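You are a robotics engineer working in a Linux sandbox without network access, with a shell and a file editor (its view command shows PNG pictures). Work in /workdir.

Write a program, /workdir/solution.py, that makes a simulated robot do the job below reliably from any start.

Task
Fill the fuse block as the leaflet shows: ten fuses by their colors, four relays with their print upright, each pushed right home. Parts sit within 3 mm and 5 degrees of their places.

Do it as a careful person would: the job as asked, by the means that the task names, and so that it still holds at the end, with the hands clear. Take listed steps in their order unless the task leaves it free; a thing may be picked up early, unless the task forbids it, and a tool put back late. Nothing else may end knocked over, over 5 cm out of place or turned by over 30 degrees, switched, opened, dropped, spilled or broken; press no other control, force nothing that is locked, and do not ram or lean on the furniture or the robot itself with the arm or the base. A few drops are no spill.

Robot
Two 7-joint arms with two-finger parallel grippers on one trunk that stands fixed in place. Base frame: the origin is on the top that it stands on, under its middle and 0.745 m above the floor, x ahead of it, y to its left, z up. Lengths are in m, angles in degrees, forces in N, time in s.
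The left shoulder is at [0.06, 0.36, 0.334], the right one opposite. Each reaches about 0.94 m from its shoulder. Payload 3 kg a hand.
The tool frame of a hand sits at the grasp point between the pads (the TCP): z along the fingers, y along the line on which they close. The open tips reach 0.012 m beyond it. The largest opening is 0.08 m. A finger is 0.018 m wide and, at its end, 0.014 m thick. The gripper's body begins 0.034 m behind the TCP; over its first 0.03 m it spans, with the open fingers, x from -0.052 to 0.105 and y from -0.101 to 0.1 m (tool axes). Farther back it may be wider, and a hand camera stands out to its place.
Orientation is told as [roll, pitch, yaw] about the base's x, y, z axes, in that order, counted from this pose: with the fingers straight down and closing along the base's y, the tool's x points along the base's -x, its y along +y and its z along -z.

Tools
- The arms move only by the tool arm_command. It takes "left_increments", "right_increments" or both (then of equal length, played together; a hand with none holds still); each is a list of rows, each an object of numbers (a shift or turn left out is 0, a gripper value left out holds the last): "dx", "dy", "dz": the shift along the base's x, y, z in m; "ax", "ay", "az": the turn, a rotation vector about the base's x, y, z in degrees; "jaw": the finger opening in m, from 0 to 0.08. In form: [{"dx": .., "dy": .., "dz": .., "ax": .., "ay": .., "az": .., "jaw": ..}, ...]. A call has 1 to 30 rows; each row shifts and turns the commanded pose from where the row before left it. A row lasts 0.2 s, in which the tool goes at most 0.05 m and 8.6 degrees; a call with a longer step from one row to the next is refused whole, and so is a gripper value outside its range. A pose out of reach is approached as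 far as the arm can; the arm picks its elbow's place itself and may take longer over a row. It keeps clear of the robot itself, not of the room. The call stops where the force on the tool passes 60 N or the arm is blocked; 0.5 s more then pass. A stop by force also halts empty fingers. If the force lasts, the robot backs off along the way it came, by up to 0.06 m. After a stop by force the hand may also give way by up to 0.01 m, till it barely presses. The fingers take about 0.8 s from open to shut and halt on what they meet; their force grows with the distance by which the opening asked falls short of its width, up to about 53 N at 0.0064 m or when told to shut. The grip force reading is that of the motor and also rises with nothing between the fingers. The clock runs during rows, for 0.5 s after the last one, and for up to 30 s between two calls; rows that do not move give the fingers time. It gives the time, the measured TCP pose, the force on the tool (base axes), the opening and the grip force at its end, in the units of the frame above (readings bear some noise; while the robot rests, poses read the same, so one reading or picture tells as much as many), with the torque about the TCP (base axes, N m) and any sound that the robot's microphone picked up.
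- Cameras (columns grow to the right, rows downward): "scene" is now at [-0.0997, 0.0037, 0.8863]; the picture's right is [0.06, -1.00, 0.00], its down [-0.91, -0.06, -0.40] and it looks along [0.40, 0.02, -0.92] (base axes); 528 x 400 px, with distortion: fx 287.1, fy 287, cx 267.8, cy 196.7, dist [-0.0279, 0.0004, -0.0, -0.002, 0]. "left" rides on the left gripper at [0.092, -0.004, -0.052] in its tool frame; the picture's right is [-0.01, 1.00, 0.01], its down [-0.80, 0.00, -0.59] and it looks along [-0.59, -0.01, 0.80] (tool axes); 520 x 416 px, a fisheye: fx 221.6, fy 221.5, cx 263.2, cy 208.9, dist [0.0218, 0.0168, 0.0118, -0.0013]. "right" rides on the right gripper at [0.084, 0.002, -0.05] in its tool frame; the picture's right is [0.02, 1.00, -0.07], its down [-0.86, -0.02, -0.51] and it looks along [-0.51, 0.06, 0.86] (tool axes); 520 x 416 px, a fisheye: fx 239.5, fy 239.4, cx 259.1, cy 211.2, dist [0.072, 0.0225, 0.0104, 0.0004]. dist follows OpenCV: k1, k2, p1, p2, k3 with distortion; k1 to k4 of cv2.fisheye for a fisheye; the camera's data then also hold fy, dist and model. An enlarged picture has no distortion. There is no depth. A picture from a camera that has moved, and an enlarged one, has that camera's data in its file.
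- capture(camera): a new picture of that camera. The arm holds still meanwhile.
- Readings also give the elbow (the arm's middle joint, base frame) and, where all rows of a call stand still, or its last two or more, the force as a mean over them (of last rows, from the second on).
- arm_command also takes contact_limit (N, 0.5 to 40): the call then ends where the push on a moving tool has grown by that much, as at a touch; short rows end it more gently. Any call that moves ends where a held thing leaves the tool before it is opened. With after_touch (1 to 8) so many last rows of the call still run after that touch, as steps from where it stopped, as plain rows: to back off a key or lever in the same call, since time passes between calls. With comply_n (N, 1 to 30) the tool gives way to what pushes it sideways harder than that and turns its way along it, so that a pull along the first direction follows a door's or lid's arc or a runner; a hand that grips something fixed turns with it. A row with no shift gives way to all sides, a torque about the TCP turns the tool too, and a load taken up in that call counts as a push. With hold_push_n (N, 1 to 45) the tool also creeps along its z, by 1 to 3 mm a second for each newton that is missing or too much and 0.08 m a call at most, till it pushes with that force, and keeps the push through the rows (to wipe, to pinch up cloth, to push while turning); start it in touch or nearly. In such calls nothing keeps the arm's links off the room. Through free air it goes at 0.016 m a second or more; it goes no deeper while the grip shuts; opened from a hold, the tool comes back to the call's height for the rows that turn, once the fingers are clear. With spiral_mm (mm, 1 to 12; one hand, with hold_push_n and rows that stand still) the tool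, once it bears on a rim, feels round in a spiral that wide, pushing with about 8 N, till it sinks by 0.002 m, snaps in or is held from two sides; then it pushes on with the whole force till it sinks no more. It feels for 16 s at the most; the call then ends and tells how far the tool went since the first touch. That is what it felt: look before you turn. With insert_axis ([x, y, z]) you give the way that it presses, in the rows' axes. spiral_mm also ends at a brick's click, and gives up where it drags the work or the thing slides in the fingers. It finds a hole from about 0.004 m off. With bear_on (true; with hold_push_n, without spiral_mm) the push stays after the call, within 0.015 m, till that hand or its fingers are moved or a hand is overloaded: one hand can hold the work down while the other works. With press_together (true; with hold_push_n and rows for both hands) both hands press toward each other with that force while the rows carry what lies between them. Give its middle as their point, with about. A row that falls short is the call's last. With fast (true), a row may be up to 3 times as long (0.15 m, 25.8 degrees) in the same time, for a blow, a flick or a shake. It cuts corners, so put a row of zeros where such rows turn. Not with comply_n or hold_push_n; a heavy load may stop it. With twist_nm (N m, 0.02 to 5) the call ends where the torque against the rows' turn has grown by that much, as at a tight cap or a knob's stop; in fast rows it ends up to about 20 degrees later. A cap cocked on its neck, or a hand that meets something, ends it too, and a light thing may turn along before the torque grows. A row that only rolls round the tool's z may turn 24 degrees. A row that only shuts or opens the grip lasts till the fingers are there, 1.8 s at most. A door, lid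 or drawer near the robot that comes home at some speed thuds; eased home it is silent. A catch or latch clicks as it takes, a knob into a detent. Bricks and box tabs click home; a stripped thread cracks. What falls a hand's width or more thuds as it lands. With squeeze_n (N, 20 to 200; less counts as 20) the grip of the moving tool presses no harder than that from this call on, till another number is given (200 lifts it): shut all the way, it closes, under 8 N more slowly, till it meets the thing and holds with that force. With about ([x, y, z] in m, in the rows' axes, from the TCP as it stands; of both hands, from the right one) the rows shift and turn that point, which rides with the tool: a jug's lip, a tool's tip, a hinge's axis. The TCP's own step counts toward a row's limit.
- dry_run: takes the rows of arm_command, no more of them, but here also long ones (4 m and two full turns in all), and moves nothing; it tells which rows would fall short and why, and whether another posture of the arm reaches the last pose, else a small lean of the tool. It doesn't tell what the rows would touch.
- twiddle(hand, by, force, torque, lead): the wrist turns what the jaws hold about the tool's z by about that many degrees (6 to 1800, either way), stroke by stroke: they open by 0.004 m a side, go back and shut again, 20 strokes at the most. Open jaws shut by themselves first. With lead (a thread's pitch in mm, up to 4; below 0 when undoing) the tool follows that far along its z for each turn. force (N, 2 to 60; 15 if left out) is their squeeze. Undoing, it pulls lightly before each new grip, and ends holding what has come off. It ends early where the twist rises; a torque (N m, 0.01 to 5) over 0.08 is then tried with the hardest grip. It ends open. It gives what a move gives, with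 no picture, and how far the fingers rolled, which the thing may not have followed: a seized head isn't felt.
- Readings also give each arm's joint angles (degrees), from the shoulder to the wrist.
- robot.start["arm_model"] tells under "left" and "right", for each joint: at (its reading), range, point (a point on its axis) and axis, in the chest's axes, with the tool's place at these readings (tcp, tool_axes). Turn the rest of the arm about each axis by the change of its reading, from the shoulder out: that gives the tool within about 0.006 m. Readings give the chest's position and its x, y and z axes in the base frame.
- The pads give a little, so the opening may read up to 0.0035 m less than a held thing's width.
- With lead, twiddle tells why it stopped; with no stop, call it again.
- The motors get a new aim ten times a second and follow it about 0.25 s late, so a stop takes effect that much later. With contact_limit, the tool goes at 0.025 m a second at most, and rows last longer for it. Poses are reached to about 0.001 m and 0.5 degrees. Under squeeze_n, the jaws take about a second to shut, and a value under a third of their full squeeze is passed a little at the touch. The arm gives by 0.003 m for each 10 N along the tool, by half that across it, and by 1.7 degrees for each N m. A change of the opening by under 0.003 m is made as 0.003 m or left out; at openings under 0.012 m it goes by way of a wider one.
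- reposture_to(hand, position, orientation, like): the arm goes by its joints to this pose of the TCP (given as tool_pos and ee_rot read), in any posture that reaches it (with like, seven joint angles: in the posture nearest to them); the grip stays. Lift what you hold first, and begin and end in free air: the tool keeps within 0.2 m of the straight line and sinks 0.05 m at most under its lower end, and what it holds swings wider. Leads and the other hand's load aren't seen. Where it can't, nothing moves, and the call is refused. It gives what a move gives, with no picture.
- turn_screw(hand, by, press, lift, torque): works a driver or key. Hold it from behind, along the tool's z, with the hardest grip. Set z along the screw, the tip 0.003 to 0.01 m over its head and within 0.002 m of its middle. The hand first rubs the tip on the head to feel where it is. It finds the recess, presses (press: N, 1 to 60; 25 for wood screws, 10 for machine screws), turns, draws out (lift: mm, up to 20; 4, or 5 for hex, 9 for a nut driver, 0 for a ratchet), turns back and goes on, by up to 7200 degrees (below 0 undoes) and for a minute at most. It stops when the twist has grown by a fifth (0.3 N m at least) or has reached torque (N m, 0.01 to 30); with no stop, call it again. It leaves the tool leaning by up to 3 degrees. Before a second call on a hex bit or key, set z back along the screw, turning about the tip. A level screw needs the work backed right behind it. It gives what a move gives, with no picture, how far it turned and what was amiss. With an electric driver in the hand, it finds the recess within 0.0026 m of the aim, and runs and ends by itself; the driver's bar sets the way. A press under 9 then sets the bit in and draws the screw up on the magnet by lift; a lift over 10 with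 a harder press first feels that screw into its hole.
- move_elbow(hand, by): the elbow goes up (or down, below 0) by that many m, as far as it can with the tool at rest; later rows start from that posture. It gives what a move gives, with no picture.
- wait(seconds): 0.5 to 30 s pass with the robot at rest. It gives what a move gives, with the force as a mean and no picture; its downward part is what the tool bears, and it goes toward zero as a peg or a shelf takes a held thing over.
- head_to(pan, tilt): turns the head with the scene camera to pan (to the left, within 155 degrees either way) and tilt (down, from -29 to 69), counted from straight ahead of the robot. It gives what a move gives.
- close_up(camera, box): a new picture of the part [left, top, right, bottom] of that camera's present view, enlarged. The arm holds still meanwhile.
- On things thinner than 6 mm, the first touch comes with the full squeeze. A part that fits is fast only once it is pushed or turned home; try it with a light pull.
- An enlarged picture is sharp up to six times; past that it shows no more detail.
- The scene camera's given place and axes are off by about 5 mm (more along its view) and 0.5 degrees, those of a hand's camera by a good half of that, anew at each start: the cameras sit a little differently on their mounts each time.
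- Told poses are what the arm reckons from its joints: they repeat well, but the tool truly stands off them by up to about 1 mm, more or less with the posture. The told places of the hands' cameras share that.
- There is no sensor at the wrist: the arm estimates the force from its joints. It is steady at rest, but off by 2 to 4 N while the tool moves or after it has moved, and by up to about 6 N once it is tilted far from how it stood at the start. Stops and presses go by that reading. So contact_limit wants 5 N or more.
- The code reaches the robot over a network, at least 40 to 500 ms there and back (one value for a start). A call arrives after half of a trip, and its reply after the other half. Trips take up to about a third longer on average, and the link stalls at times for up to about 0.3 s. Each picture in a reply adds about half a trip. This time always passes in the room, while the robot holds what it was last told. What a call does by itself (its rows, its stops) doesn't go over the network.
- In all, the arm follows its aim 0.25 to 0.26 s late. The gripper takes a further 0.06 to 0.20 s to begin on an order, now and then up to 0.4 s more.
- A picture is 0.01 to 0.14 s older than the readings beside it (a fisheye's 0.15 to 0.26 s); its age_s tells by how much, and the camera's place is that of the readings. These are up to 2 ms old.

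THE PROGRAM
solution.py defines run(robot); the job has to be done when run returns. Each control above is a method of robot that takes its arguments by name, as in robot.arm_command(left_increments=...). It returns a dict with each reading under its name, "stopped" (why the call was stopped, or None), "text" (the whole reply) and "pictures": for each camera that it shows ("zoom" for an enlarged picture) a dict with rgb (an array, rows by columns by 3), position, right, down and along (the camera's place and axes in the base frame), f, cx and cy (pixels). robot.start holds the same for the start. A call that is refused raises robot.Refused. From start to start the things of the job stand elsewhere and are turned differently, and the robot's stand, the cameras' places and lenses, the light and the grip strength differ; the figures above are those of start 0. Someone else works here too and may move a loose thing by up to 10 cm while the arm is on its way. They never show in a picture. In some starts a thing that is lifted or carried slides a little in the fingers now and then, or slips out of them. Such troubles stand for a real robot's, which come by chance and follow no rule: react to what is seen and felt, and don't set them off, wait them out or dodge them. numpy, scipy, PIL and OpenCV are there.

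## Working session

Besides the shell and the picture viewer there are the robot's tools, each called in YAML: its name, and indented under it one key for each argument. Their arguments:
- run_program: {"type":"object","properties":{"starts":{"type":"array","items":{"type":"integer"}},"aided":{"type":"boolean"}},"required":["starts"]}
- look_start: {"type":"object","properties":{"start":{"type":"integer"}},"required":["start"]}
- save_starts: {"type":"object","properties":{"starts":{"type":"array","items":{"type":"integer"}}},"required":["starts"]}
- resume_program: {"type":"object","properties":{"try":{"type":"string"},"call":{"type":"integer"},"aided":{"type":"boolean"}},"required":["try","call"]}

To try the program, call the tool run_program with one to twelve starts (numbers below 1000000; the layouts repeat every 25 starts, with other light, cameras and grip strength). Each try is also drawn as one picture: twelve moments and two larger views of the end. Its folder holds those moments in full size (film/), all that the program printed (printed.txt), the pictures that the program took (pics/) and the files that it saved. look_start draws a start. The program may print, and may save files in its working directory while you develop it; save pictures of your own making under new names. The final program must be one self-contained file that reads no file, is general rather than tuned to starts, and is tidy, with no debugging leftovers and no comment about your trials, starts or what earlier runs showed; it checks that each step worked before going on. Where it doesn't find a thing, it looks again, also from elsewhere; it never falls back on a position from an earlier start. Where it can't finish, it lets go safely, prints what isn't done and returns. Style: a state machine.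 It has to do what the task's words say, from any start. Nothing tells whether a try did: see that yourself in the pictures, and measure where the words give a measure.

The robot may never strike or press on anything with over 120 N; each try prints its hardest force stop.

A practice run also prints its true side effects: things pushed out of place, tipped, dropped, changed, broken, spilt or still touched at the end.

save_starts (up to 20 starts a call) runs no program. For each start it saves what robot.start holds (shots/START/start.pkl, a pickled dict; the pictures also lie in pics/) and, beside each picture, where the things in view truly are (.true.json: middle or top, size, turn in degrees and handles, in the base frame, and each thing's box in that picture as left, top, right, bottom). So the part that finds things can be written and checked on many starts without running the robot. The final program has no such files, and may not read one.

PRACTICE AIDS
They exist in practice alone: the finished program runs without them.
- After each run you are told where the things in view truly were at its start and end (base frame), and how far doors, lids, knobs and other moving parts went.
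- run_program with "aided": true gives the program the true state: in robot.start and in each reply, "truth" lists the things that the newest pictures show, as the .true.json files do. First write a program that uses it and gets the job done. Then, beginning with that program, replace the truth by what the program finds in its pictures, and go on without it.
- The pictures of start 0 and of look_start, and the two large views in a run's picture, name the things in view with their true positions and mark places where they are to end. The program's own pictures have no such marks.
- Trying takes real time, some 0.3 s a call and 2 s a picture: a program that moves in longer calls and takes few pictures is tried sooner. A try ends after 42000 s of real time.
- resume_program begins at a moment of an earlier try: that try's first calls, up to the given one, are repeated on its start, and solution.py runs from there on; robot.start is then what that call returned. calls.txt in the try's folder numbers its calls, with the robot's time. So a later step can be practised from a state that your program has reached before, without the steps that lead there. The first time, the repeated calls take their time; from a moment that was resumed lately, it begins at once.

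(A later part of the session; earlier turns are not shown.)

View /workdir/dev/t.png

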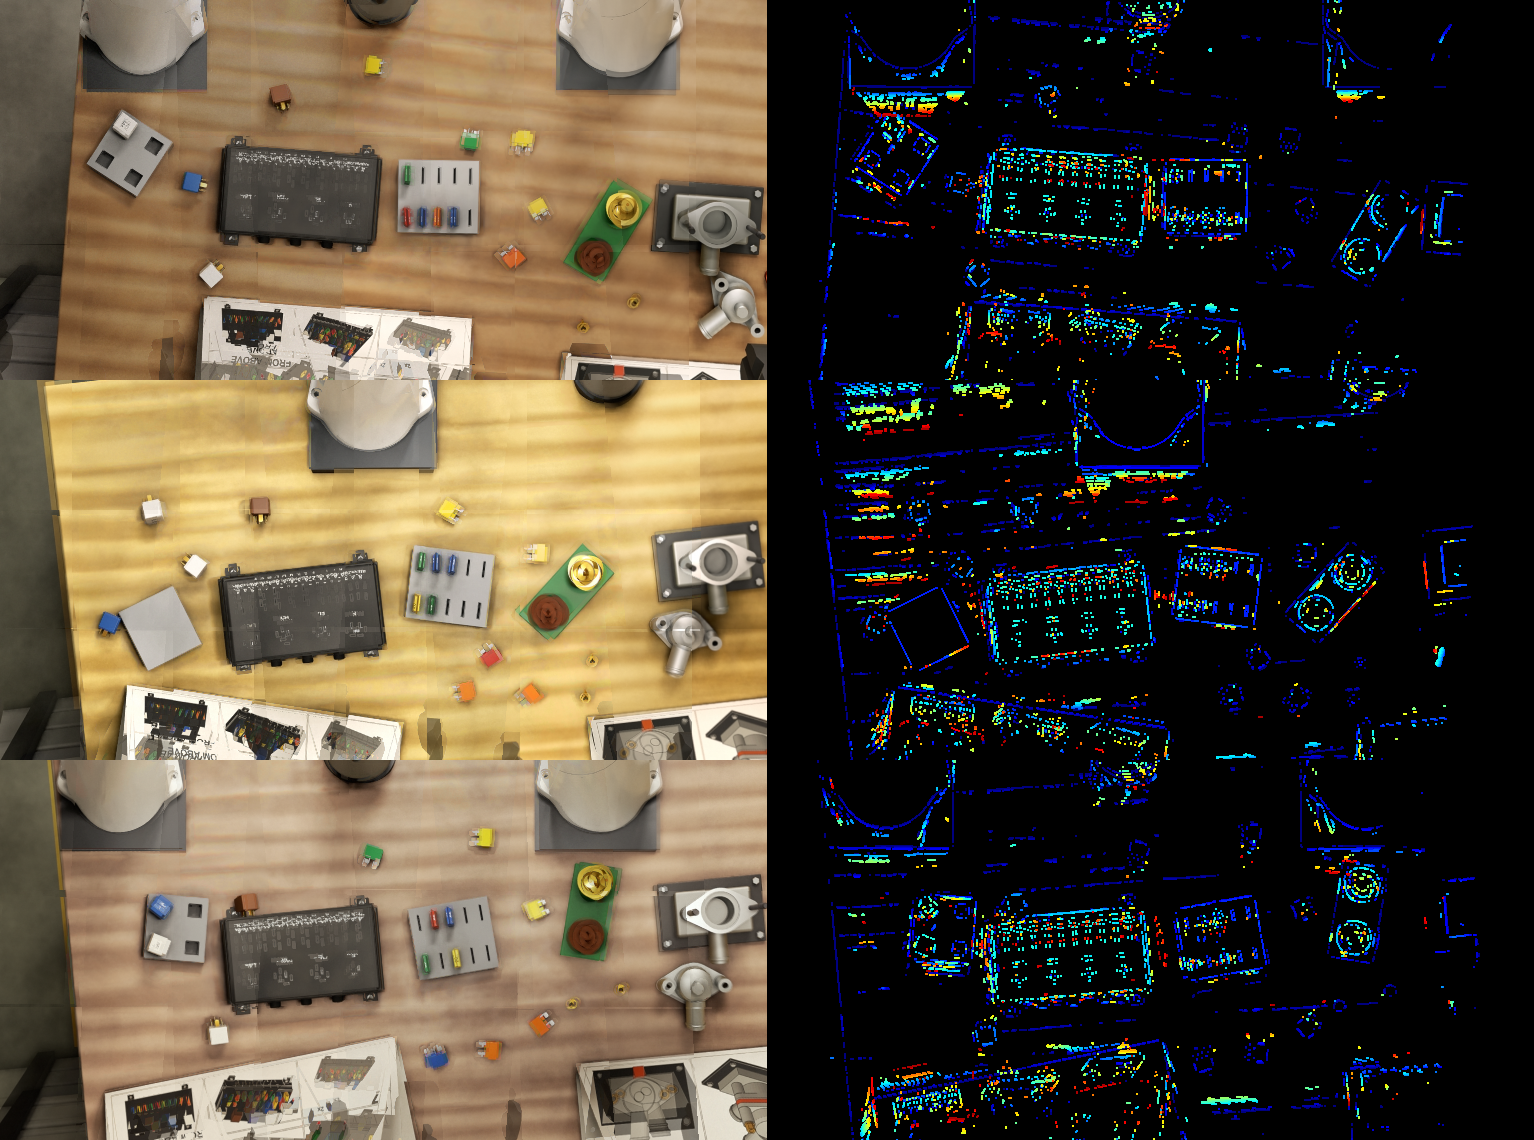

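```bash
cd /workdir; wc -l dev/src/*.py dev/*.py; cat dev/src/a_geom.py dev/src/b_arm.py dev/src/c_cam.py
```

```text
   72 dev/src/a_geom.py
  143 dev/src/b_arm.py
   60 dev/src/c_cam.py
  187 dev/src/d_rig.py
  189 dev/src/e_block.py
  189 dev/src/f_parts.py
   53 dev/ba.py
   57 dev/base.py
   29 dev/devlog.py
   98 dev/exp_handover.py
    8 dev/g.py
   33 dev/lib.py
   12 dev/mont.py
   20 dev/recal.py
   13 dev/recal2.py
   23 dev/refus.py
    9 dev/t1.py
   18 dev/t2.py
   45 dev/t3.py
   21 dev/t4.py
   21 dev/t5.py
   15 dev/t6.py
   10 dev/t7.py
   20 dev/t8.py
   28 dev/t9.py
    9 dev/tile.py
   13 dev/tr.py
   12 dev/v.py
   59 dev/x_survey.py
 1466 total
import itertools
from dataclasses import dataclass, field

import cv2
import numpy as np
from scipy import ndimage
from scipy.optimize import least_squares, linear_sum_assignment
from scipy.spatial.transform import Rotation

MM = 0.001
HANDS = ("left", "right")
OTHER = {"left": "right", "right": "left"}
SIDE = {"left": 1.0, "right": -1.0}
EX, EY, UP = np.eye(3)
FINGERS_DOWN = np.diag([-1.0, 1.0, -1.0])


# ---------------------------------------------------------------- geometry

def unit(v):
    v = np.asarray(v, float)
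    return v / np.maximum(np.linalg.norm(v, axis=-1, keepdims=True), 1e-12)


def turn(axis, degrees):
    return Rotation.from_rotvec(np.asarray(axis, float) * degrees, degrees=True).as_matrix()


def rotvec(R):
    return Rotation.from_matrix(R).as_rotvec(degrees=True)


def heading(v):
    return float(np.degrees(np.arctan2(v[1], v[0])))


def grid(*axes):
    return np.stack(np.meshgrid(*axes, indexing="ij"), -1).reshape(-1, len(axes)).astype(float)


class Pose:
    """A place p and axes R (as columns). a @ b chains poses, a(points) carries points."""

    def __init__(self, p=(0, 0, 0), R=None):
        self.p = np.array(p, float)
        self.R = np.eye(3) if R is None else np.array(R, float)

    def __matmul__(self, other):
        return Pose(self(other.p), self.R @ other.R)

    def __call__(self, points):
        return np.asarray(points, float) @ self.R.T + self.p

    def inverse(self):
        return Pose(-self.p @ self.R, self.R.T)

    def shifted(self, by):
        return Pose(self.p + by, self.R)

    def backed(self, by):
        return self.shifted(-by * self.R[:, 2])

    def toward(self, other, share):
        return Pose(self.p + share * (other.p - self.p), turn(rotvec(other.R @ self.R.T), share) @ self.R)

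    def gap(self, other):
        """Distance in metres and angle in degrees to another pose."""
        return np.linalg.norm(other.p - self.p), np.linalg.norm(rotvec(other.R @ self.R.T))


def hand_axes(yaw, pitch=0.0, roll=0.0):
    return Rotation.from_euler("xyz", [roll, pitch, yaw], degrees=True).as_matrix() @ FINGERS_DOWN


# ---------------------------------------------------------------- model of an arm

class Chain:
    """Kinematics of one arm, and balls that cover its links."""

    def __init__(self, model, chest):
        self.at = np.array(model["at"], float)
        self.low, self.high = np.array(model["range"], float).T
        self.point = chest(model["point"])
        self.axis = unit(model["axis"]) @ chest.R.T
        axes = Rotation.from_matrix(np.array(model["tool_axes"]).T).as_matrix()
        self.tool = chest @ Pose(model["tcp"], axes)
        self.skew = np.cross(np.eye(3)[None], self.axis[:, None])
        self.link, self.centre, self.radius = (np.array(column) for column in zip(*self._balls()))

    def _balls(self):
        P, A = self.point, self.axis
        upper = unit(P[2] - P[1])
        fore = A[4] * np.sign(A[4] @ (P[4] - P[3]))
        for z in np.arange(0.03, P[0][2] - 0.03, 0.04):
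            yield 0, [P[0][0], P[0][1], z], 0.075 if z < 0.05 else 0.064
        for s in (-0.065, 0.0, 0.065):
            yield 2, P[1] + s * A[1], 0.066
        for s in (0.07, 0.13, 0.19, 0.25):
            yield 3, P[1] + s * upper, 0.066
        for s in (-0.055, 0.0, 0.055):
            yield 4, P[3] + s * A[3], 0.062
        for s in (0.32, 0.27, 0.22):
            yield 5, P[4] - s * fore, 0.062
        for s, out in ((0.16, 0.05), (0.11, 0.07), (0.055, 0.075), (0.0, 0.075)):
            yield 5, P[4] - s * fore + out * A[5], 0.05
        yield 6, P[4], 0.056
        for z in (-0.24, -0.2, -0.16, -0.125):
            yield 7, self.tool([0, 0, z]), 0.048
        for y, z in itertools.product(np.linspace(-0.08, 0.08, 7), (-0.054, -0.085, -0.115)):
            yield 7, self.tool([0, y, z]), 0.026
        for x, z, r in ((0.094, -0.067, 0.022), (0.06, -0.08, 0.015), (-0.036, -0.062, 0.024)):
            yield 7, self.tool([x, 0, z]), r
        for y, z in itertools.product((-0.032, 0.0, 0.032), (-0.022, 0.0)):
            yield 7, self.tool([0, y, z]), 0.014

    def _links(self, q):
        """Each link's turn and shift away from the model's posture, for postures q (n, 7)."""
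        angle = np.radians(q - self.at)[..., None, None]
        local = np.eye(3) + np.sin(angle) * self.skew + (1 - np.cos(angle)) * (self.skew @ self.skew)
        R = np.empty((len(q), 8, 3, 3))
        t = np.zeros((len(q), 8, 3))
        R[:, 0] = np.eye(3)
        for j in range(7):
            R[:, j + 1] = R[:, j] @ local[:, j]
            t[:, j + 1] = t[:, j] + (R[:, j] - R[:, j + 1]) @ self.point[j]
        return R, t

    def tools(self, q):
        R, t = self._links(np.atleast_2d(q))
        return R[:, 7] @ self.tool.p + t[:, 7], R[:, 7] @ self.tool.R

    def balls(self, q):
        R, t = self._links(np.atleast_2d(q))
        return np.einsum("nbij,bj->nbi", R[:, self.link], self.centre) + t[:, self.link]

    def solve(self, p, R, q, steps=45):
        """Move postures q till the tool is at places p with axes R. Returns them and which got there."""
        q = np.array(q, float)
        low, high = self.low + JOINT_MARGIN[0], self.high - JOINT_MARGIN[1]
        for step in range(steps + 1):
            turns, shifts = self._links(q)
            tip = turns[:, 7] @ self.tool.p + shifts[:, 7]
            twist = Rotation.from_matrix(R @ (turns[:, 7] @ self.tool.R).transpose(0, 2, 1)).as_rotvec()
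            miss = np.hstack([p - tip, 0.25 * twist])
            if step == steps:
                return q, np.linalg.norm(miss, axis=1) < 0.5 * MM
            axis = np.einsum("njab,jb->nja", turns[:, :7], self.axis)
            point = np.einsum("njab,jb->nja", turns[:, :7], self.point) + shifts[:, :7]
            J = np.concatenate([np.cross(axis, tip[:, None] - point), 0.25 * axis], -1)
            ease = np.clip(low + 20 - q, 0, None) - np.clip(q - high + 20, 0, None)
            ease = np.radians(ease) * (0.2 if step < steps - 6 else 0.0)
            free = J * np.clip(np.minimum(q - low, high - q) / 8, 0.02, 1)[..., None]
            rest = miss - np.einsum("nja,nj->na", J, ease)
            pull = np.linalg.solve(J.transpose(0, 2, 1) @ free + 2e-5 * np.eye(6), rest[..., None])
            dq = np.degrees((free @ pull)[..., 0] + ease)
            q = np.clip(q + dq * np.minimum(1, 20 / (abs(dq).max(1, keepdims=True) + 1e-9)), low, high)

    def seeds(self, p):
        """Postures with the elbow and the wrist turned various ways, roughly facing p."""
        sense = np.sign(self.axis[0][2])
        facing = self.at[0] + sense * (heading(p - self.point[0]) - heading(self.axis[1]) + 90)
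        return np.array([[facing + swing, lean, -swing, 130, 0, 50, roll]
                         for swing, lean in ((0, 0), (55, -25), (-55, -25), (55, 25), (-55, 25), (110, -25), (-110, -25))
                         for roll in (-150, -45, 60)])

    def own_gap(self, balls):
        """Least distance between links of this arm that can meet."""
        gaps = [ball_gap(balls[:, a], self.radius[a], balls[:, b], self.radius[b])
                for a, b in ((self.link <= 2, self.link >= 6), (self.link == 3, self.link == 7),
                             (self.link == 0, self.link == 5))]
        return np.min(gaps, 0)


JOINT_MARGIN = np.array([[6, 6, 6, 34, 6, 30, 8], [6, 6, 6, 3, 6, 8, 8]], float)


def ball_gap(a, ra, b, rb):
    square = (a ** 2).sum(-1)[..., None] + (b ** 2).sum(-1)[..., None, :] - 2 * a @ np.swapaxes(b, -1, -2)
    return (np.sqrt(np.maximum(square, 0)) - ra[:, None] - rb).min((-1, -2))


@dataclass
class Box:
    pose: Pose
    half: np.ndarray

    def distance(self, points):
        out = abs(self.pose.inverse()(points)) - self.half
        return np.linalg.norm(np.maximum(out, 0), axis=-1) + np.minimum(out.max(-1), 0)

    def hides(self, points, eye):
        """Whether the box lies between each point and the eye."""
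        start = self.pose.inverse()(points)
        ray = self.pose.inverse()(eye) - start + 1e-12
        ends = np.array([(-self.half - start) / ray, (self.half - start) / ray])
        return np.maximum(ends.min(0).max(-1), 0) < np.minimum(ends.max(0).min(-1), 1)

    def corners(self):
        return self.pose(grid(*[(-1, 1)] * 3) * self.half)


# The camera mast with its foot, and the feet of the arms.
TRUNK = [Box(Pose([-0.02, 0, 0.06]), np.array([0.085, 0.03, 0.07])),
         Box(Pose([0, 0, 0.04]), np.array([0.045, 0.048, 0.06])),
         Box(Pose([-0.06, 0, 0.55], turn(EY, -8)), np.array([0.03, 0.02, 0.45])),
         Box(Pose([0.0, 0.36, 0.02]), np.array([0.1, 0.095, 0.04])),
         Box(Pose([0.0, -0.36, 0.02]), np.array([0.1, 0.095, 0.04]))]


class Trouble(Exception):
    """A step did not work out."""


class NoWay(Trouble):
    """A move can't be made, and wasn't."""


# ---------------------------------------------------------------- pictures

class Picture:
    """A hand camera's picture. Its place follows the present calibration of that camera."""

    def __init__(self, data, mount):
        self.rgb = data.get("rgb")
        self.f = np.array([data["f"], data.get("fy", data["f"])], float)
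        self.c = np.array([data["cx"], data["cy"]], float)
        self.k = np.array(data["dist"], float) if data.get("model") == "fisheye" else None
        axes = np.stack([data["right"], data["down"], data["along"]], 1)
        self.told = Pose(data["position"], Rotation.from_matrix(axes).as_matrix())
        self.mount = mount

    @property
    def pose(self):
        return self.told @ self.mount.error

    def pixels(self, points, pose=None):
        pose = pose or self.pose
        q = (np.asarray(points, float) - pose.p) @ pose.R
        if self.k is None:
            return self.f * q[..., :2] / np.maximum(q[..., 2:], 1e-4) + self.c
        r = np.maximum(np.hypot(q[..., 0], q[..., 1]), 1e-9)
        angle = np.arctan2(r, q[..., 2])
        bent = angle * np.polyval(np.r_[self.k[::-1], 1], np.minimum(angle, 1.4) ** 2)
        return self.f * q[..., :2] * (bent / r)[..., None] + self.c

    def shows(self, points, border=2):
        uv = self.pixels(points)
        return ((uv >= border) & (uv <= np.array(self.rgb.shape[1::-1]) - 1 - border)).all(-1)

    def sample(self, points):
        return sample(self.rgb, self.pixels(points))


def sample(image, uv):
    """Image values at pixel places uv (..., 2), as floats."""
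    shape = uv.shape[:-1]
    places = np.clip(uv, -1e4, 1e4).reshape(-1, shape[-1], 2).astype(np.float32)
    values = cv2.remap(np.asarray(image, np.float32), places, None, cv2.INTER_LINEAR, borderMode=cv2.BORDER_REPLICATE)
    return values.reshape(shape + image.shape[2:])


class Mount:
    """How a camera sits on its hand: as told, and the error that calibration has found."""

    def __init__(self, data, tool):
        self.error = Pose()
        self.lens = Picture(data, self)
        self.told = tool.inverse() @ self.lens.told

    def tool_for(self, eye, target, yaw):
        """The tool's pose that puts the camera at eye, looking at target."""
        along = unit(np.subtract(target, eye))
        right = turn(UP, yaw) @ EY
        right = unit(right - along * (along @ right))
        return Pose(eye, np.stack([right, np.cross(along, right), along], 1)) @ self.told.inverse()
```

```bash
cd /workdir; cat dev/src/d_rig.py dev/src/e_block.py
```

```text
# ---------------------------------------------------------------- the robot

PARKED = {hand: Pose([0.3, 0.62 * SIDE[hand], 0.36], hand_axes(0)) for hand in HANDS}


class Rig:
    """Moves the arms clear of each other and of the known obstacles, and takes pictures."""

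    def __init__(self, robot):
        self.robot = robot
        self.now = start = robot.start
        chest = Pose(start["chest position"], np.array(start["chest axes"]).T)
        self.chain = {h: Chain(start["arm_model"][h], chest) for h in HANDS}
        self.mount = {h: Mount(start["pictures"][h], self.pose(h)) for h in HANDS}
        self.aim = {h: self.pose(h) for h in HANDS}
        self.obstacles = list(TRUNK)
        self.floor = 0.1
        self.random = np.random.default_rng(0)
        self.parked = {h: self.postures(h, [[PARKED[h]]])[0][1] for h in HANDS}

    def call(self, name, **arguments):
        try:
            reply = getattr(self.robot, name)(**arguments)
        except self.robot.Refused as refusal:
            raise NoWay(f"{name} was refused: {refusal}") from refusal
        if "left_tool_pos" in reply:
            self.now = reply
        return reply

    def pose(self, hand):
        roll, pitch, yaw = self.now[hand + "_ee_rot"]
        return Pose(self.now[hand + "_tool_pos"], hand_axes(yaw, pitch, roll))

    def joints(self, hand):
        return np.array(self.now[hand + "_joint angles"], float)

    def opening(self, hand):
        return self.now[hand + "_opening"]

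    def capture(self, hand):
        return Picture(self.call("capture", camera=hand)["pictures"][hand], self.mount[hand])

    def zoom(self, hand, points):
        """An enlarged picture that holds these points."""
        mount = self.mount[hand]
        size = np.array(mount.lens.rgb.shape[1::-1])
        uv = mount.lens.pixels(points, self.pose(hand) @ mount.told @ mount.error)
        low = np.clip(uv.min(0), 0, size - 24)
        high = np.clip(uv.max(0), low + 24, size)
        reply = self.call("close_up", camera=hand, box=[int(v) for v in (*low, *high)])
        return Picture(reply["pictures"]["zoom"], mount)

    def rows(self, hand, target, step, jaw=None):
        start = self.aim[hand]
        distance, angle = start.gap(target)
        count = int(np.clip(np.ceil(max(distance / step, angle / 7)), 1, 30))
        change = np.r_[target.p - start.p, rotvec(target.R @ start.R.T)] / count
        row = dict(zip(("dx", "dy", "dz", "ax", "ay", "az"), change.tolist()))
        if jaw is not None:
            row["jaw"] = float(jaw)
        return [row] * count

    def slide(self, hand, target, step=0.03, jaw=None, **options):
        """Move the tool in a straight line, by step a row."""
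        reply = self.call("arm_command", **{hand + "_increments": self.rows(hand, target, step, jaw)}, **options)
        distance, angle = self.pose(hand).gap(target)
        arrived = not reply["stopped"] and "hold_push_n" not in options and distance < 4 * MM and angle < 2
        self.aim[hand] = target if arrived else self.pose(hand)
        return arrived

    def jaw(self, hand, width):
        self.call("arm_command", **{hand + "_increments": [{"jaw": float(width)}, {}]})

    def clearance(self, hand, q, floor, other=None):
        """For postures q: least distance to the obstacles, to the other arm and, for the wrist and hand, to the floor."""
        chain, mate = self.chain[hand], self.chain[OTHER[hand]]
        balls = chain.balls(q)
        moving, outer = chain.link >= 3, chain.link >= 5
        mate_balls = mate.balls(self.joints(OTHER[hand]) if other is None else other)
        mate_radius = mate.radius + 0.035 * (mate.link <= 2)
        gaps = [chain.own_gap(balls), ball_gap(balls[:, moving], chain.radius[moving], mate_balls, mate_radius),
                (balls[:, outer, 2] - chain.radius[outer]).min(1) - floor]
        gaps += [(box.distance(balls[:, moving]) - chain.radius[moving]).min(1) for box in self.obstacles]
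        return np.min(gaps, 0)

    def postures(self, hand, routes, other=None, floor=-1.0):
        """For each route (a few poses in a row) the cost and the best posture at its first pose; cost inf if none."""
        chain = self.chain[hand]
        seeds = np.array([np.vstack([self.joints(hand), chain.seeds(route[-1].p)]) for route in routes])
        owner = np.repeat(np.arange(len(routes)), seeds.shape[1])
        q = seeds.reshape(-1, 7)
        cost = np.zeros(len(q))
        for leg in range(-1, -len(routes[0]) - 1, -1):
            before = q
            q, good = chain.solve(np.array([r[leg].p for r in routes])[owner],
                                  np.array([r[leg].R for r in routes])[owner], q, 45 if leg == -1 else 14)
            good &= (q[:, 3] < 160) | (q[:, 2] > -60)
            if leg < -1:
                good &= abs(q - before).max(1) < 60
            q, owner, cost = q[good], owner[good], cost[good]
            if not len(q):
                break
            gap = self.clearance(hand, q, floor, other)
            room = np.minimum(q - chain.low - JOINT_MARGIN[0], chain.high - JOINT_MARGIN[1] - q)
            strain = (np.clip(1 - room / 20, 0, 1) ** 2).sum(1) + 2 * np.clip(1 - gap / 0.04, 0, 1) ** 2
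            cost = np.maximum(cost, np.where(gap > 0.008, strain, np.inf))
        cost = cost + (q[:, 2] / 110) ** 2 + (q[:, 4] / 170) ** 2 + abs(q - self.joints(hand)).max(1, initial=0) / 400
        best = [(np.inf, None)] * len(routes)
        for index in np.argsort(-cost):
            if np.isfinite(cost[index]):
                best[owner[index]] = (float(cost[index]), q[index])
        return best

    def path(self, hand, goal):
        """Postures from the present one to goal, with clear straight lines between them."""
        chain, start = self.chain[hand], self.joints(hand)
        ends = np.minimum(self.clearance(hand, np.array([start, goal]), self.floor - 0.015), 0.015) - 0.003

        def clear(way):
            q = np.vstack([np.linspace(a, b, int(abs(b - a).max() / 2.5) + 2) for a, b in zip(way, way[1:])])
            need = np.minimum(ends[0] + abs(q - start).max(1) / 4000, ends[1] + abs(q - goal).max(1) / 4000)
            return (self.clearance(hand, q, self.floor - 0.015) > np.minimum(need, 0.012)).all()

        if clear([start, goal]):
            return [start, goal]
        for spread, shares in itertools.product((8, 16, 30, 50), ([0.5], [0.2, 0.8])):
            middle = start + np.array(shares)[:, None] * (goal - start)
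            vias = np.clip(middle + self.random.normal(0, spread, (150, len(shares), 7)),
                           chain.low + JOINT_MARGIN[0], chain.high - JOINT_MARGIN[1])
            gap = self.clearance(hand, vias.reshape(-1, 7), self.floor).reshape(150, -1).min(1)
            for index in np.argsort(-gap)[:25]:
                if gap[index] > 0.012 and clear([start, *vias[index], goal]):
                    return [start, *vias[index], goal]
        raise NoWay(f"the {hand} arm has no clear way")

    def legs(self, hand, a, b):
        """Split the line from posture a to b till the tool's way is nearly straight. Returns the ends."""
        tips, _ = self.chain[hand].tools(np.linspace(a, b, 11))
        bulge = np.linalg.norm(tips - np.linspace(tips[0], tips[-1], 11), axis=1).max()
        if bulge < 0.12 and tips[:, 2].min() > min(tips[0, 2], tips[-1, 2]) - 0.03:
            return [b]
        return self.legs(hand, a, (a + b) / 2) + self.legs(hand, (a + b) / 2, b)

    def travel(self, hand, target, posture=None):
        """Go to a pose through free air, by the joints."""
        if posture is None:
            posture = self.postures(hand, [[target]])[0][1]
        if posture is None:
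            raise NoWay(f"the {hand} arm can't reach its place")
        way = self.path(hand, posture)
        stops = [q for a, b in zip(way, way[1:]) for q in self.legs(hand, a, b)]
        poses = [Pose(p, R) for p, R in zip(*self.chain[hand].tools(np.array(stops)))][:-1] + [target]
        for q, pose in zip(stops, poses):
            angles = Rotation.from_matrix(pose.R @ FINGERS_DOWN).as_euler("xyz", degrees=True)
            reply = self.call("reposture_to", hand=hand, position=pose.p.tolist(), orientation=angles.tolist(),
                              like=q.tolist())
            distance, angle = self.pose(hand).gap(pose)
            if reply["stopped"] or distance > 6 * MM or angle > 3:
                self.aim[hand] = self.pose(hand)
                raise Trouble(f"the {hand} arm stopped on its way: {reply['stopped']}")
            self.aim[hand] = pose

    def park(self, hand):
        if self.pose(hand).gap(PARKED[hand])[0] > 0.01:
            self.travel(hand, PARKED[hand], self.parked[hand])

    def view(self, hand, eye, target, yaw):
        """Bring a hand's camera to eye, or as near as the arm allows, and point it at target."""
        home = unit((self.chain[hand].point[0] - eye) * [1, 1, 0])
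        options = grid((0, 1, 2, 3, 4, -1, -2), (0, 1, 2), (0, 1, -1))
        poses = [self.mount[hand].tool_for(eye + 0.06 * (back * home + rise * UP), target, yaw + 25 * twist)
                 for back, rise, twist in options]
        detour = abs(options).sum(1)
        order, choices = np.argsort(detour, kind="stable"), []
        for batch, enough in zip(np.split(order, [1, 6, 18]), (1.5, 2.5, 3.5, np.inf)):
            found = self.postures(hand, [[poses[i]] for i in batch], floor=self.floor - 0.03)
            choices += [(cost + detour[i], i, posture) for i, (cost, posture) in zip(batch, found)]
            choices.sort(key=lambda choice: choice[0])
            while choices and choices[0][0] < enough:
                _, index, posture = choices.pop(0)
                try:
                    return self.travel(hand, poses[index], posture)
                except NoWay:
                    pass
        raise NoWay(f"the {hand} camera can't get a view")


# ---------------------------------------------------------------- the block and the leaflet

# The block's frame: origin on its top amid the fuse row, x to the right along that row, y toward the relays.
BLOCK_HEIGHT = 0.0403
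BLOCK_MIDDLE, BLOCK_HALF = np.array([0, 0.026, -0.02]), np.array([0.121, 0.066, 0.02])
FUSE_SEATS = np.array([[(i - 4.5) * 0.022, 0, 0] for i in range(10)])
RELAY_SEATS = np.array([[(i - 1.5) * 0.056, 0.0579, 0] for i in range(4)])
# The outlines printed round the slots: x, y, width, length.
SLOTS = np.array([[x, y + dy * MM, 3.3 * MM, 10.2 * MM] for x, y, _ in FUSE_SEATS for dy in (-8.2, 8.2)]
                 + [[x + dx * MM, y + dy * MM, w * MM, h * MM] for x, y, _ in RELAY_SEATS for dx, dy, w, h in
                    ((-8.4, 0, 3.1, 8.3), (8.4, 0, 3.1, 8.3), (0, 8.6, 8.3, 3.1), (0, -6.4, 3.1, 8.3))])
SLOT_MIDDLES = np.c_[SLOTS[:, :2], np.zeros(len(SLOTS))]
SHEET_SIZE, SHEET_LEAN = np.array([0.42, 0.306]), 60.0


@dataclass
class Block:
    pose: Pose
    scale: float = 1.0

    @property
    def table(self):
        return self.pose.p[2] - BLOCK_HEIGHT * self.scale

    @property
    def box(self):
        return Box(Pose(self.at(BLOCK_MIDDLE), self.pose.R), BLOCK_HALF * self.scale)

    def at(self, points):
        return self.pose(np.asarray(points) * self.scale)


def plane(pose, xs, ys):
    """Points of a plane as an image: xs along its rows, ys down its columns."""
    return pose.p + np.asarray(xs)[None, :, None] * pose.R[:, 0] + np.asarray(ys)[:, None, None] * pose.R[:, 1]


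def span(half, step):
    count = int(round(half / step))
    return np.arange(-count, count + 1) * step


def blur(image, sigma):
    return cv2.GaussianBlur(np.asarray(image, np.float32), (0, 0), sigma)


def best_match(image, template):
    """How well a template fits at best, and there its shift (column, row) from the middle of the image."""
    scores = cv2.matchTemplate(np.asarray(image, np.float32), np.asarray(template, np.float32), cv2.TM_CCOEFF_NORMED)
    _, score, _, (col, row) = cv2.minMaxLoc(scores[1:-1, 1:-1])
    near = scores[row:row + 3, col:col + 3]
    fine = [np.clip((a - c) / min(2 * (a - 2 * b + c), -1e-9), -1, 1) for a, b, c in (near[1], near[:, 1])]
    return score, np.array([col, row]) + 1 + fine - (np.array(scores.shape[::-1]) - 1) / 2


def outlines(xs, ys, slots, width):
    off = [np.maximum(abs(xs[None] - x) - w / 2, abs(ys[:, None] - y) - h / 2) for x, y, w, h in slots]
    return np.exp(-(np.min(off, 0) / width) ** 2)


def spot_block(picture):
    """A rough place of the block in a wide picture: a colourless, dark slab with rows of light print."""
    step = 3 * MM
    xs, ys = span(0.135, step), span(0.08, step) + BLOCK_MIDDLE[1]
    inside = (abs(xs[None]) < BLOCK_HALF[0]) & (abs(ys[:, None] - BLOCK_MIDDLE[1]) < BLOCK_HALF[1])
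    ratings = (abs(xs[None]) < 0.108) & (abs(ys[:, None] + 0.025) < 0.007)
    marks = ratings + 0.7 * outlines(xs, ys, SLOTS, 2 * MM)
    template = blur(np.dstack([marks, 0.4 * inside, 0.3 * (inside - 0.6 * marks)]), 1)
    gray = picture.rgb.mean(-1).astype(np.float32)
    ground = cv2.morphologyEx(gray, cv2.MORPH_OPEN, np.ones((7, 7)))
    tint = np.log(blur(picture.rgb, 1) + 10)
    tint = tint[..., 0] - tint[..., 2]
    cues = np.dstack([np.clip(2 * np.log((gray + 20) / (ground + 20)), 0, 1) * (abs(tint) < 0.35),
                      np.clip(0.5 - tint, 0, 0.4), np.clip(0.5 * (1 - ground / 150), 0, 0.3)])
    found = []
    for yaw, scale in grid(np.arange(-135, -44, 3), (0.93, 0.98, 1.03)):
        guess = Block(Pose([0.33, picture.pose.p[1], 0.035], turn(UP, yaw)), scale)
        image = sample(cues, picture.pixels(guess.at(plane(Pose(), span(0.4, step), span(0.25, step)))))
        score, shift = best_match(image, template)
        found.append((score, Block(Pose(guess.at([*(shift * step - BLOCK_MIDDLE[:2]), 0]), guess.pose.R), scale)))
    return max(found, key=lambda item: item[0])


def match_slots(picture, block, reach=0.018):
    """Find the slots' outlines within reach of where block puts them. Returns the block as seen, slots, pixels."""
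    step = 0.8 * MM
    template = outlines(span(0.11, step), span(0.042, step) + 0.028, SLOTS, 1.2 * MM)
    found = []
    for yaw, scale in grid(span(4, 1), block.scale + span(0.1, 0.0125)):
        guess = Block(block.pose @ Pose(R=turn(UP, yaw)), scale)
        points = guess.at(plane(Pose(), span(0.11 + reach, step), span(0.042 + reach, step) + 0.028))
        image = picture.sample(points).mean(-1)
        image = np.clip(np.log((blur(image, 0.8) + 10) / (cv2.erode(image, np.ones((9, 9))) + 10)), 0, 0.6)
        score, shift = best_match(image, template)
        found.append((score, Block(Pose(guess.at([*shift * step, 0]), guess.pose.R), scale)))
    block = max(found, key=lambda item: item[0])[1]
    step, slots, pixels = 0.2 * MM, [], []
    near, wide = span(7 * MM, step), span(9.4 * MM, step)
    for index, (x, y, w, h) in enumerate(SLOTS):
        points = block.at(plane(Pose(), x + wide, y + wide))
        if picture.shows(points).all():
            rim = outlines(near, near, [(0, 0, w, h)], 0.7 * MM)
            shining = np.maximum(rim, (abs(near[None]) < w / 2) & (abs(near[:, None]) < h / 2))
            image = picture.sample(points).mean(-1)
            score, shift = max(best_match(image, rim), best_match(image, shining), key=lambda item: item[0])
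            if score > 0.6 and abs(shift).max() < 10:
                slots.append(index)
                pixels.append(picture.pixels(block.at([x + shift[0] * step, y + shift[1] * step, 0])))
    return block, np.array(slots, int), np.array(pixels)


def calibrate(sightings, block, mounts):
    """Fit the block and both cameras' errors to sightings (picture, slots, pixels). Returns the block and the misfit."""
    def apply(x):
        for mount, error in zip(mounts, x[5:].reshape(-1, 6)):
            mount.error = Pose(error[:3] * MM, turn(error[3:], 1))
        return Block(block.pose @ Pose(x[:3] * MM, turn(UP, x[3])), block.scale + x[4] / 100)

    def misfit(x):
        guess, out = apply(x), []
        for picture, slots, pixels in sightings:
            points = guess.at(SLOT_MIDDLES[slots])
            out.append(((picture.pixels(points) - pixels) / picture.f * 0.25 / MM).ravel())
        return np.concatenate(out + [(x[5:].reshape(-1, 6) / [3, 3, 4, 0.3, 0.3, 0.3]).ravel()])

    fit = least_squares(misfit, np.zeros(5 + 6 * len(mounts)), loss="soft_l1", f_scale=0.6)
    return apply(fit.x), np.median(abs(fit.fun)) * MM


@dataclass
class Sheet:
    """A leaflet. Its frame: origin amid the lower edge, x to the right, y up the sheet."""
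    pose: Pose
    size: np.ndarray
    score: float

    @property
    def box(self):
        half = np.array([self.size[0] / 2 + 0.008, self.size[1] / 2 + 0.008, 0.06])
        return Box(self.pose @ Pose([0, self.size[1] / 2, 0.004 - half[2]]), half)

    def part(self, left, top, right, bottom, step=None):
        """Points over a part of the sheet, given in shares of its width and height; without step, its corners."""
        x0, x1 = (np.array([left, right]) - 0.5) * self.size[0]
        y0, y1 = (1 - np.array([top, bottom])) * self.size[1]
        if step is None:
            return plane(self.pose, [x0, x1], [y0, y1]).reshape(-1, 3)
        return plane(self.pose, np.arange(x0, x1, step), np.arange(y0, y1, -step))


def spot_sheets(pictures, table):
    """The leaflets: light rectangles that stand on the table and lean back."""
    step, found = 4 * MM, []
    xs, ys = span(0.95, step), np.arange(-4, 92) * step
    grays = [np.log(blur(p.rgb.min(-1), 0.7) + 20) for p in pictures]
    for yaw, x in grid(np.arange(-116, -63, 2), np.arange(0.2, 0.9, 0.006)):
        frame = Pose([x, 0, table], turn(UP, yaw) @ turn(EX, SHEET_LEAN))
        foot = plane(frame, xs, [0])[0]
        cols = np.flatnonzero(abs(foot[:, 0] - 0.53) < 0.15)
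        cols = cols[(cols > 64) & (cols < len(xs) - 65)]
        if not len(cols):
            continue
        first = cols[0] - 64
        points = plane(frame, xs[first:cols[-1] + 65:4], ys[::4])
        shape = (4 * points.shape[1] - 3, 4 * points.shape[0] - 3)
        places = np.stack(np.meshgrid(np.arange(shape[0]) / 4, np.arange(shape[1]) / 4), -1)
        across = up = 0
        for picture, gray in zip(pictures, grays):
            weight = np.exp(-((foot[first:first + shape[0], 1] - picture.pose.p[1]) / 0.3) ** 2)
            weight /= sum(np.exp(-((foot[first:first + shape[0], 1] - p.pose.p[1]) / 0.3) ** 2) for p in pictures)
            image = sample(gray, sample(picture.pixels(points), places))
            across = across + weight * np.tanh((np.roll(image, -1, 1) - np.roll(image, 1, 1)) / 0.2)
            up = up + weight * np.tanh((np.roll(image, -1, 0) - np.roll(image, 1, 0)) / 0.2)
        across, up, at = np.cumsum(across, 0), np.cumsum(up, 1), cols - first
        for w in range(46, 60):
            h = 4 + int(round(2 * w * SHEET_SIZE[1] / SHEET_SIZE[0]))
            sides = np.array([(across[h, at - w] - across[4, at - w]) / (h - 4),
                              (across[4, at + w] - across[h, at + w]) / (h - 4),
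                              (up[4, at + w] - up[4, at - w]) / (2 * w), (up[h, at - w] - up[h, at + w]) / (2 * w)])
            score = sides.mean(0)
            best = score.argmax()
            found.append(Sheet(Pose(foot[cols[best]], frame.R), SHEET_SIZE * 2 * w * step / SHEET_SIZE[0], score[best]))
    sheets = []
    for sheet in sorted(found, key=lambda s: -s.score):
        if sheet.score > 0.65 and all(np.linalg.norm(sheet.pose.p - s.pose.p) > 0.38 for s in sheets):
            sheets.append(sheet)
    return sheets
```

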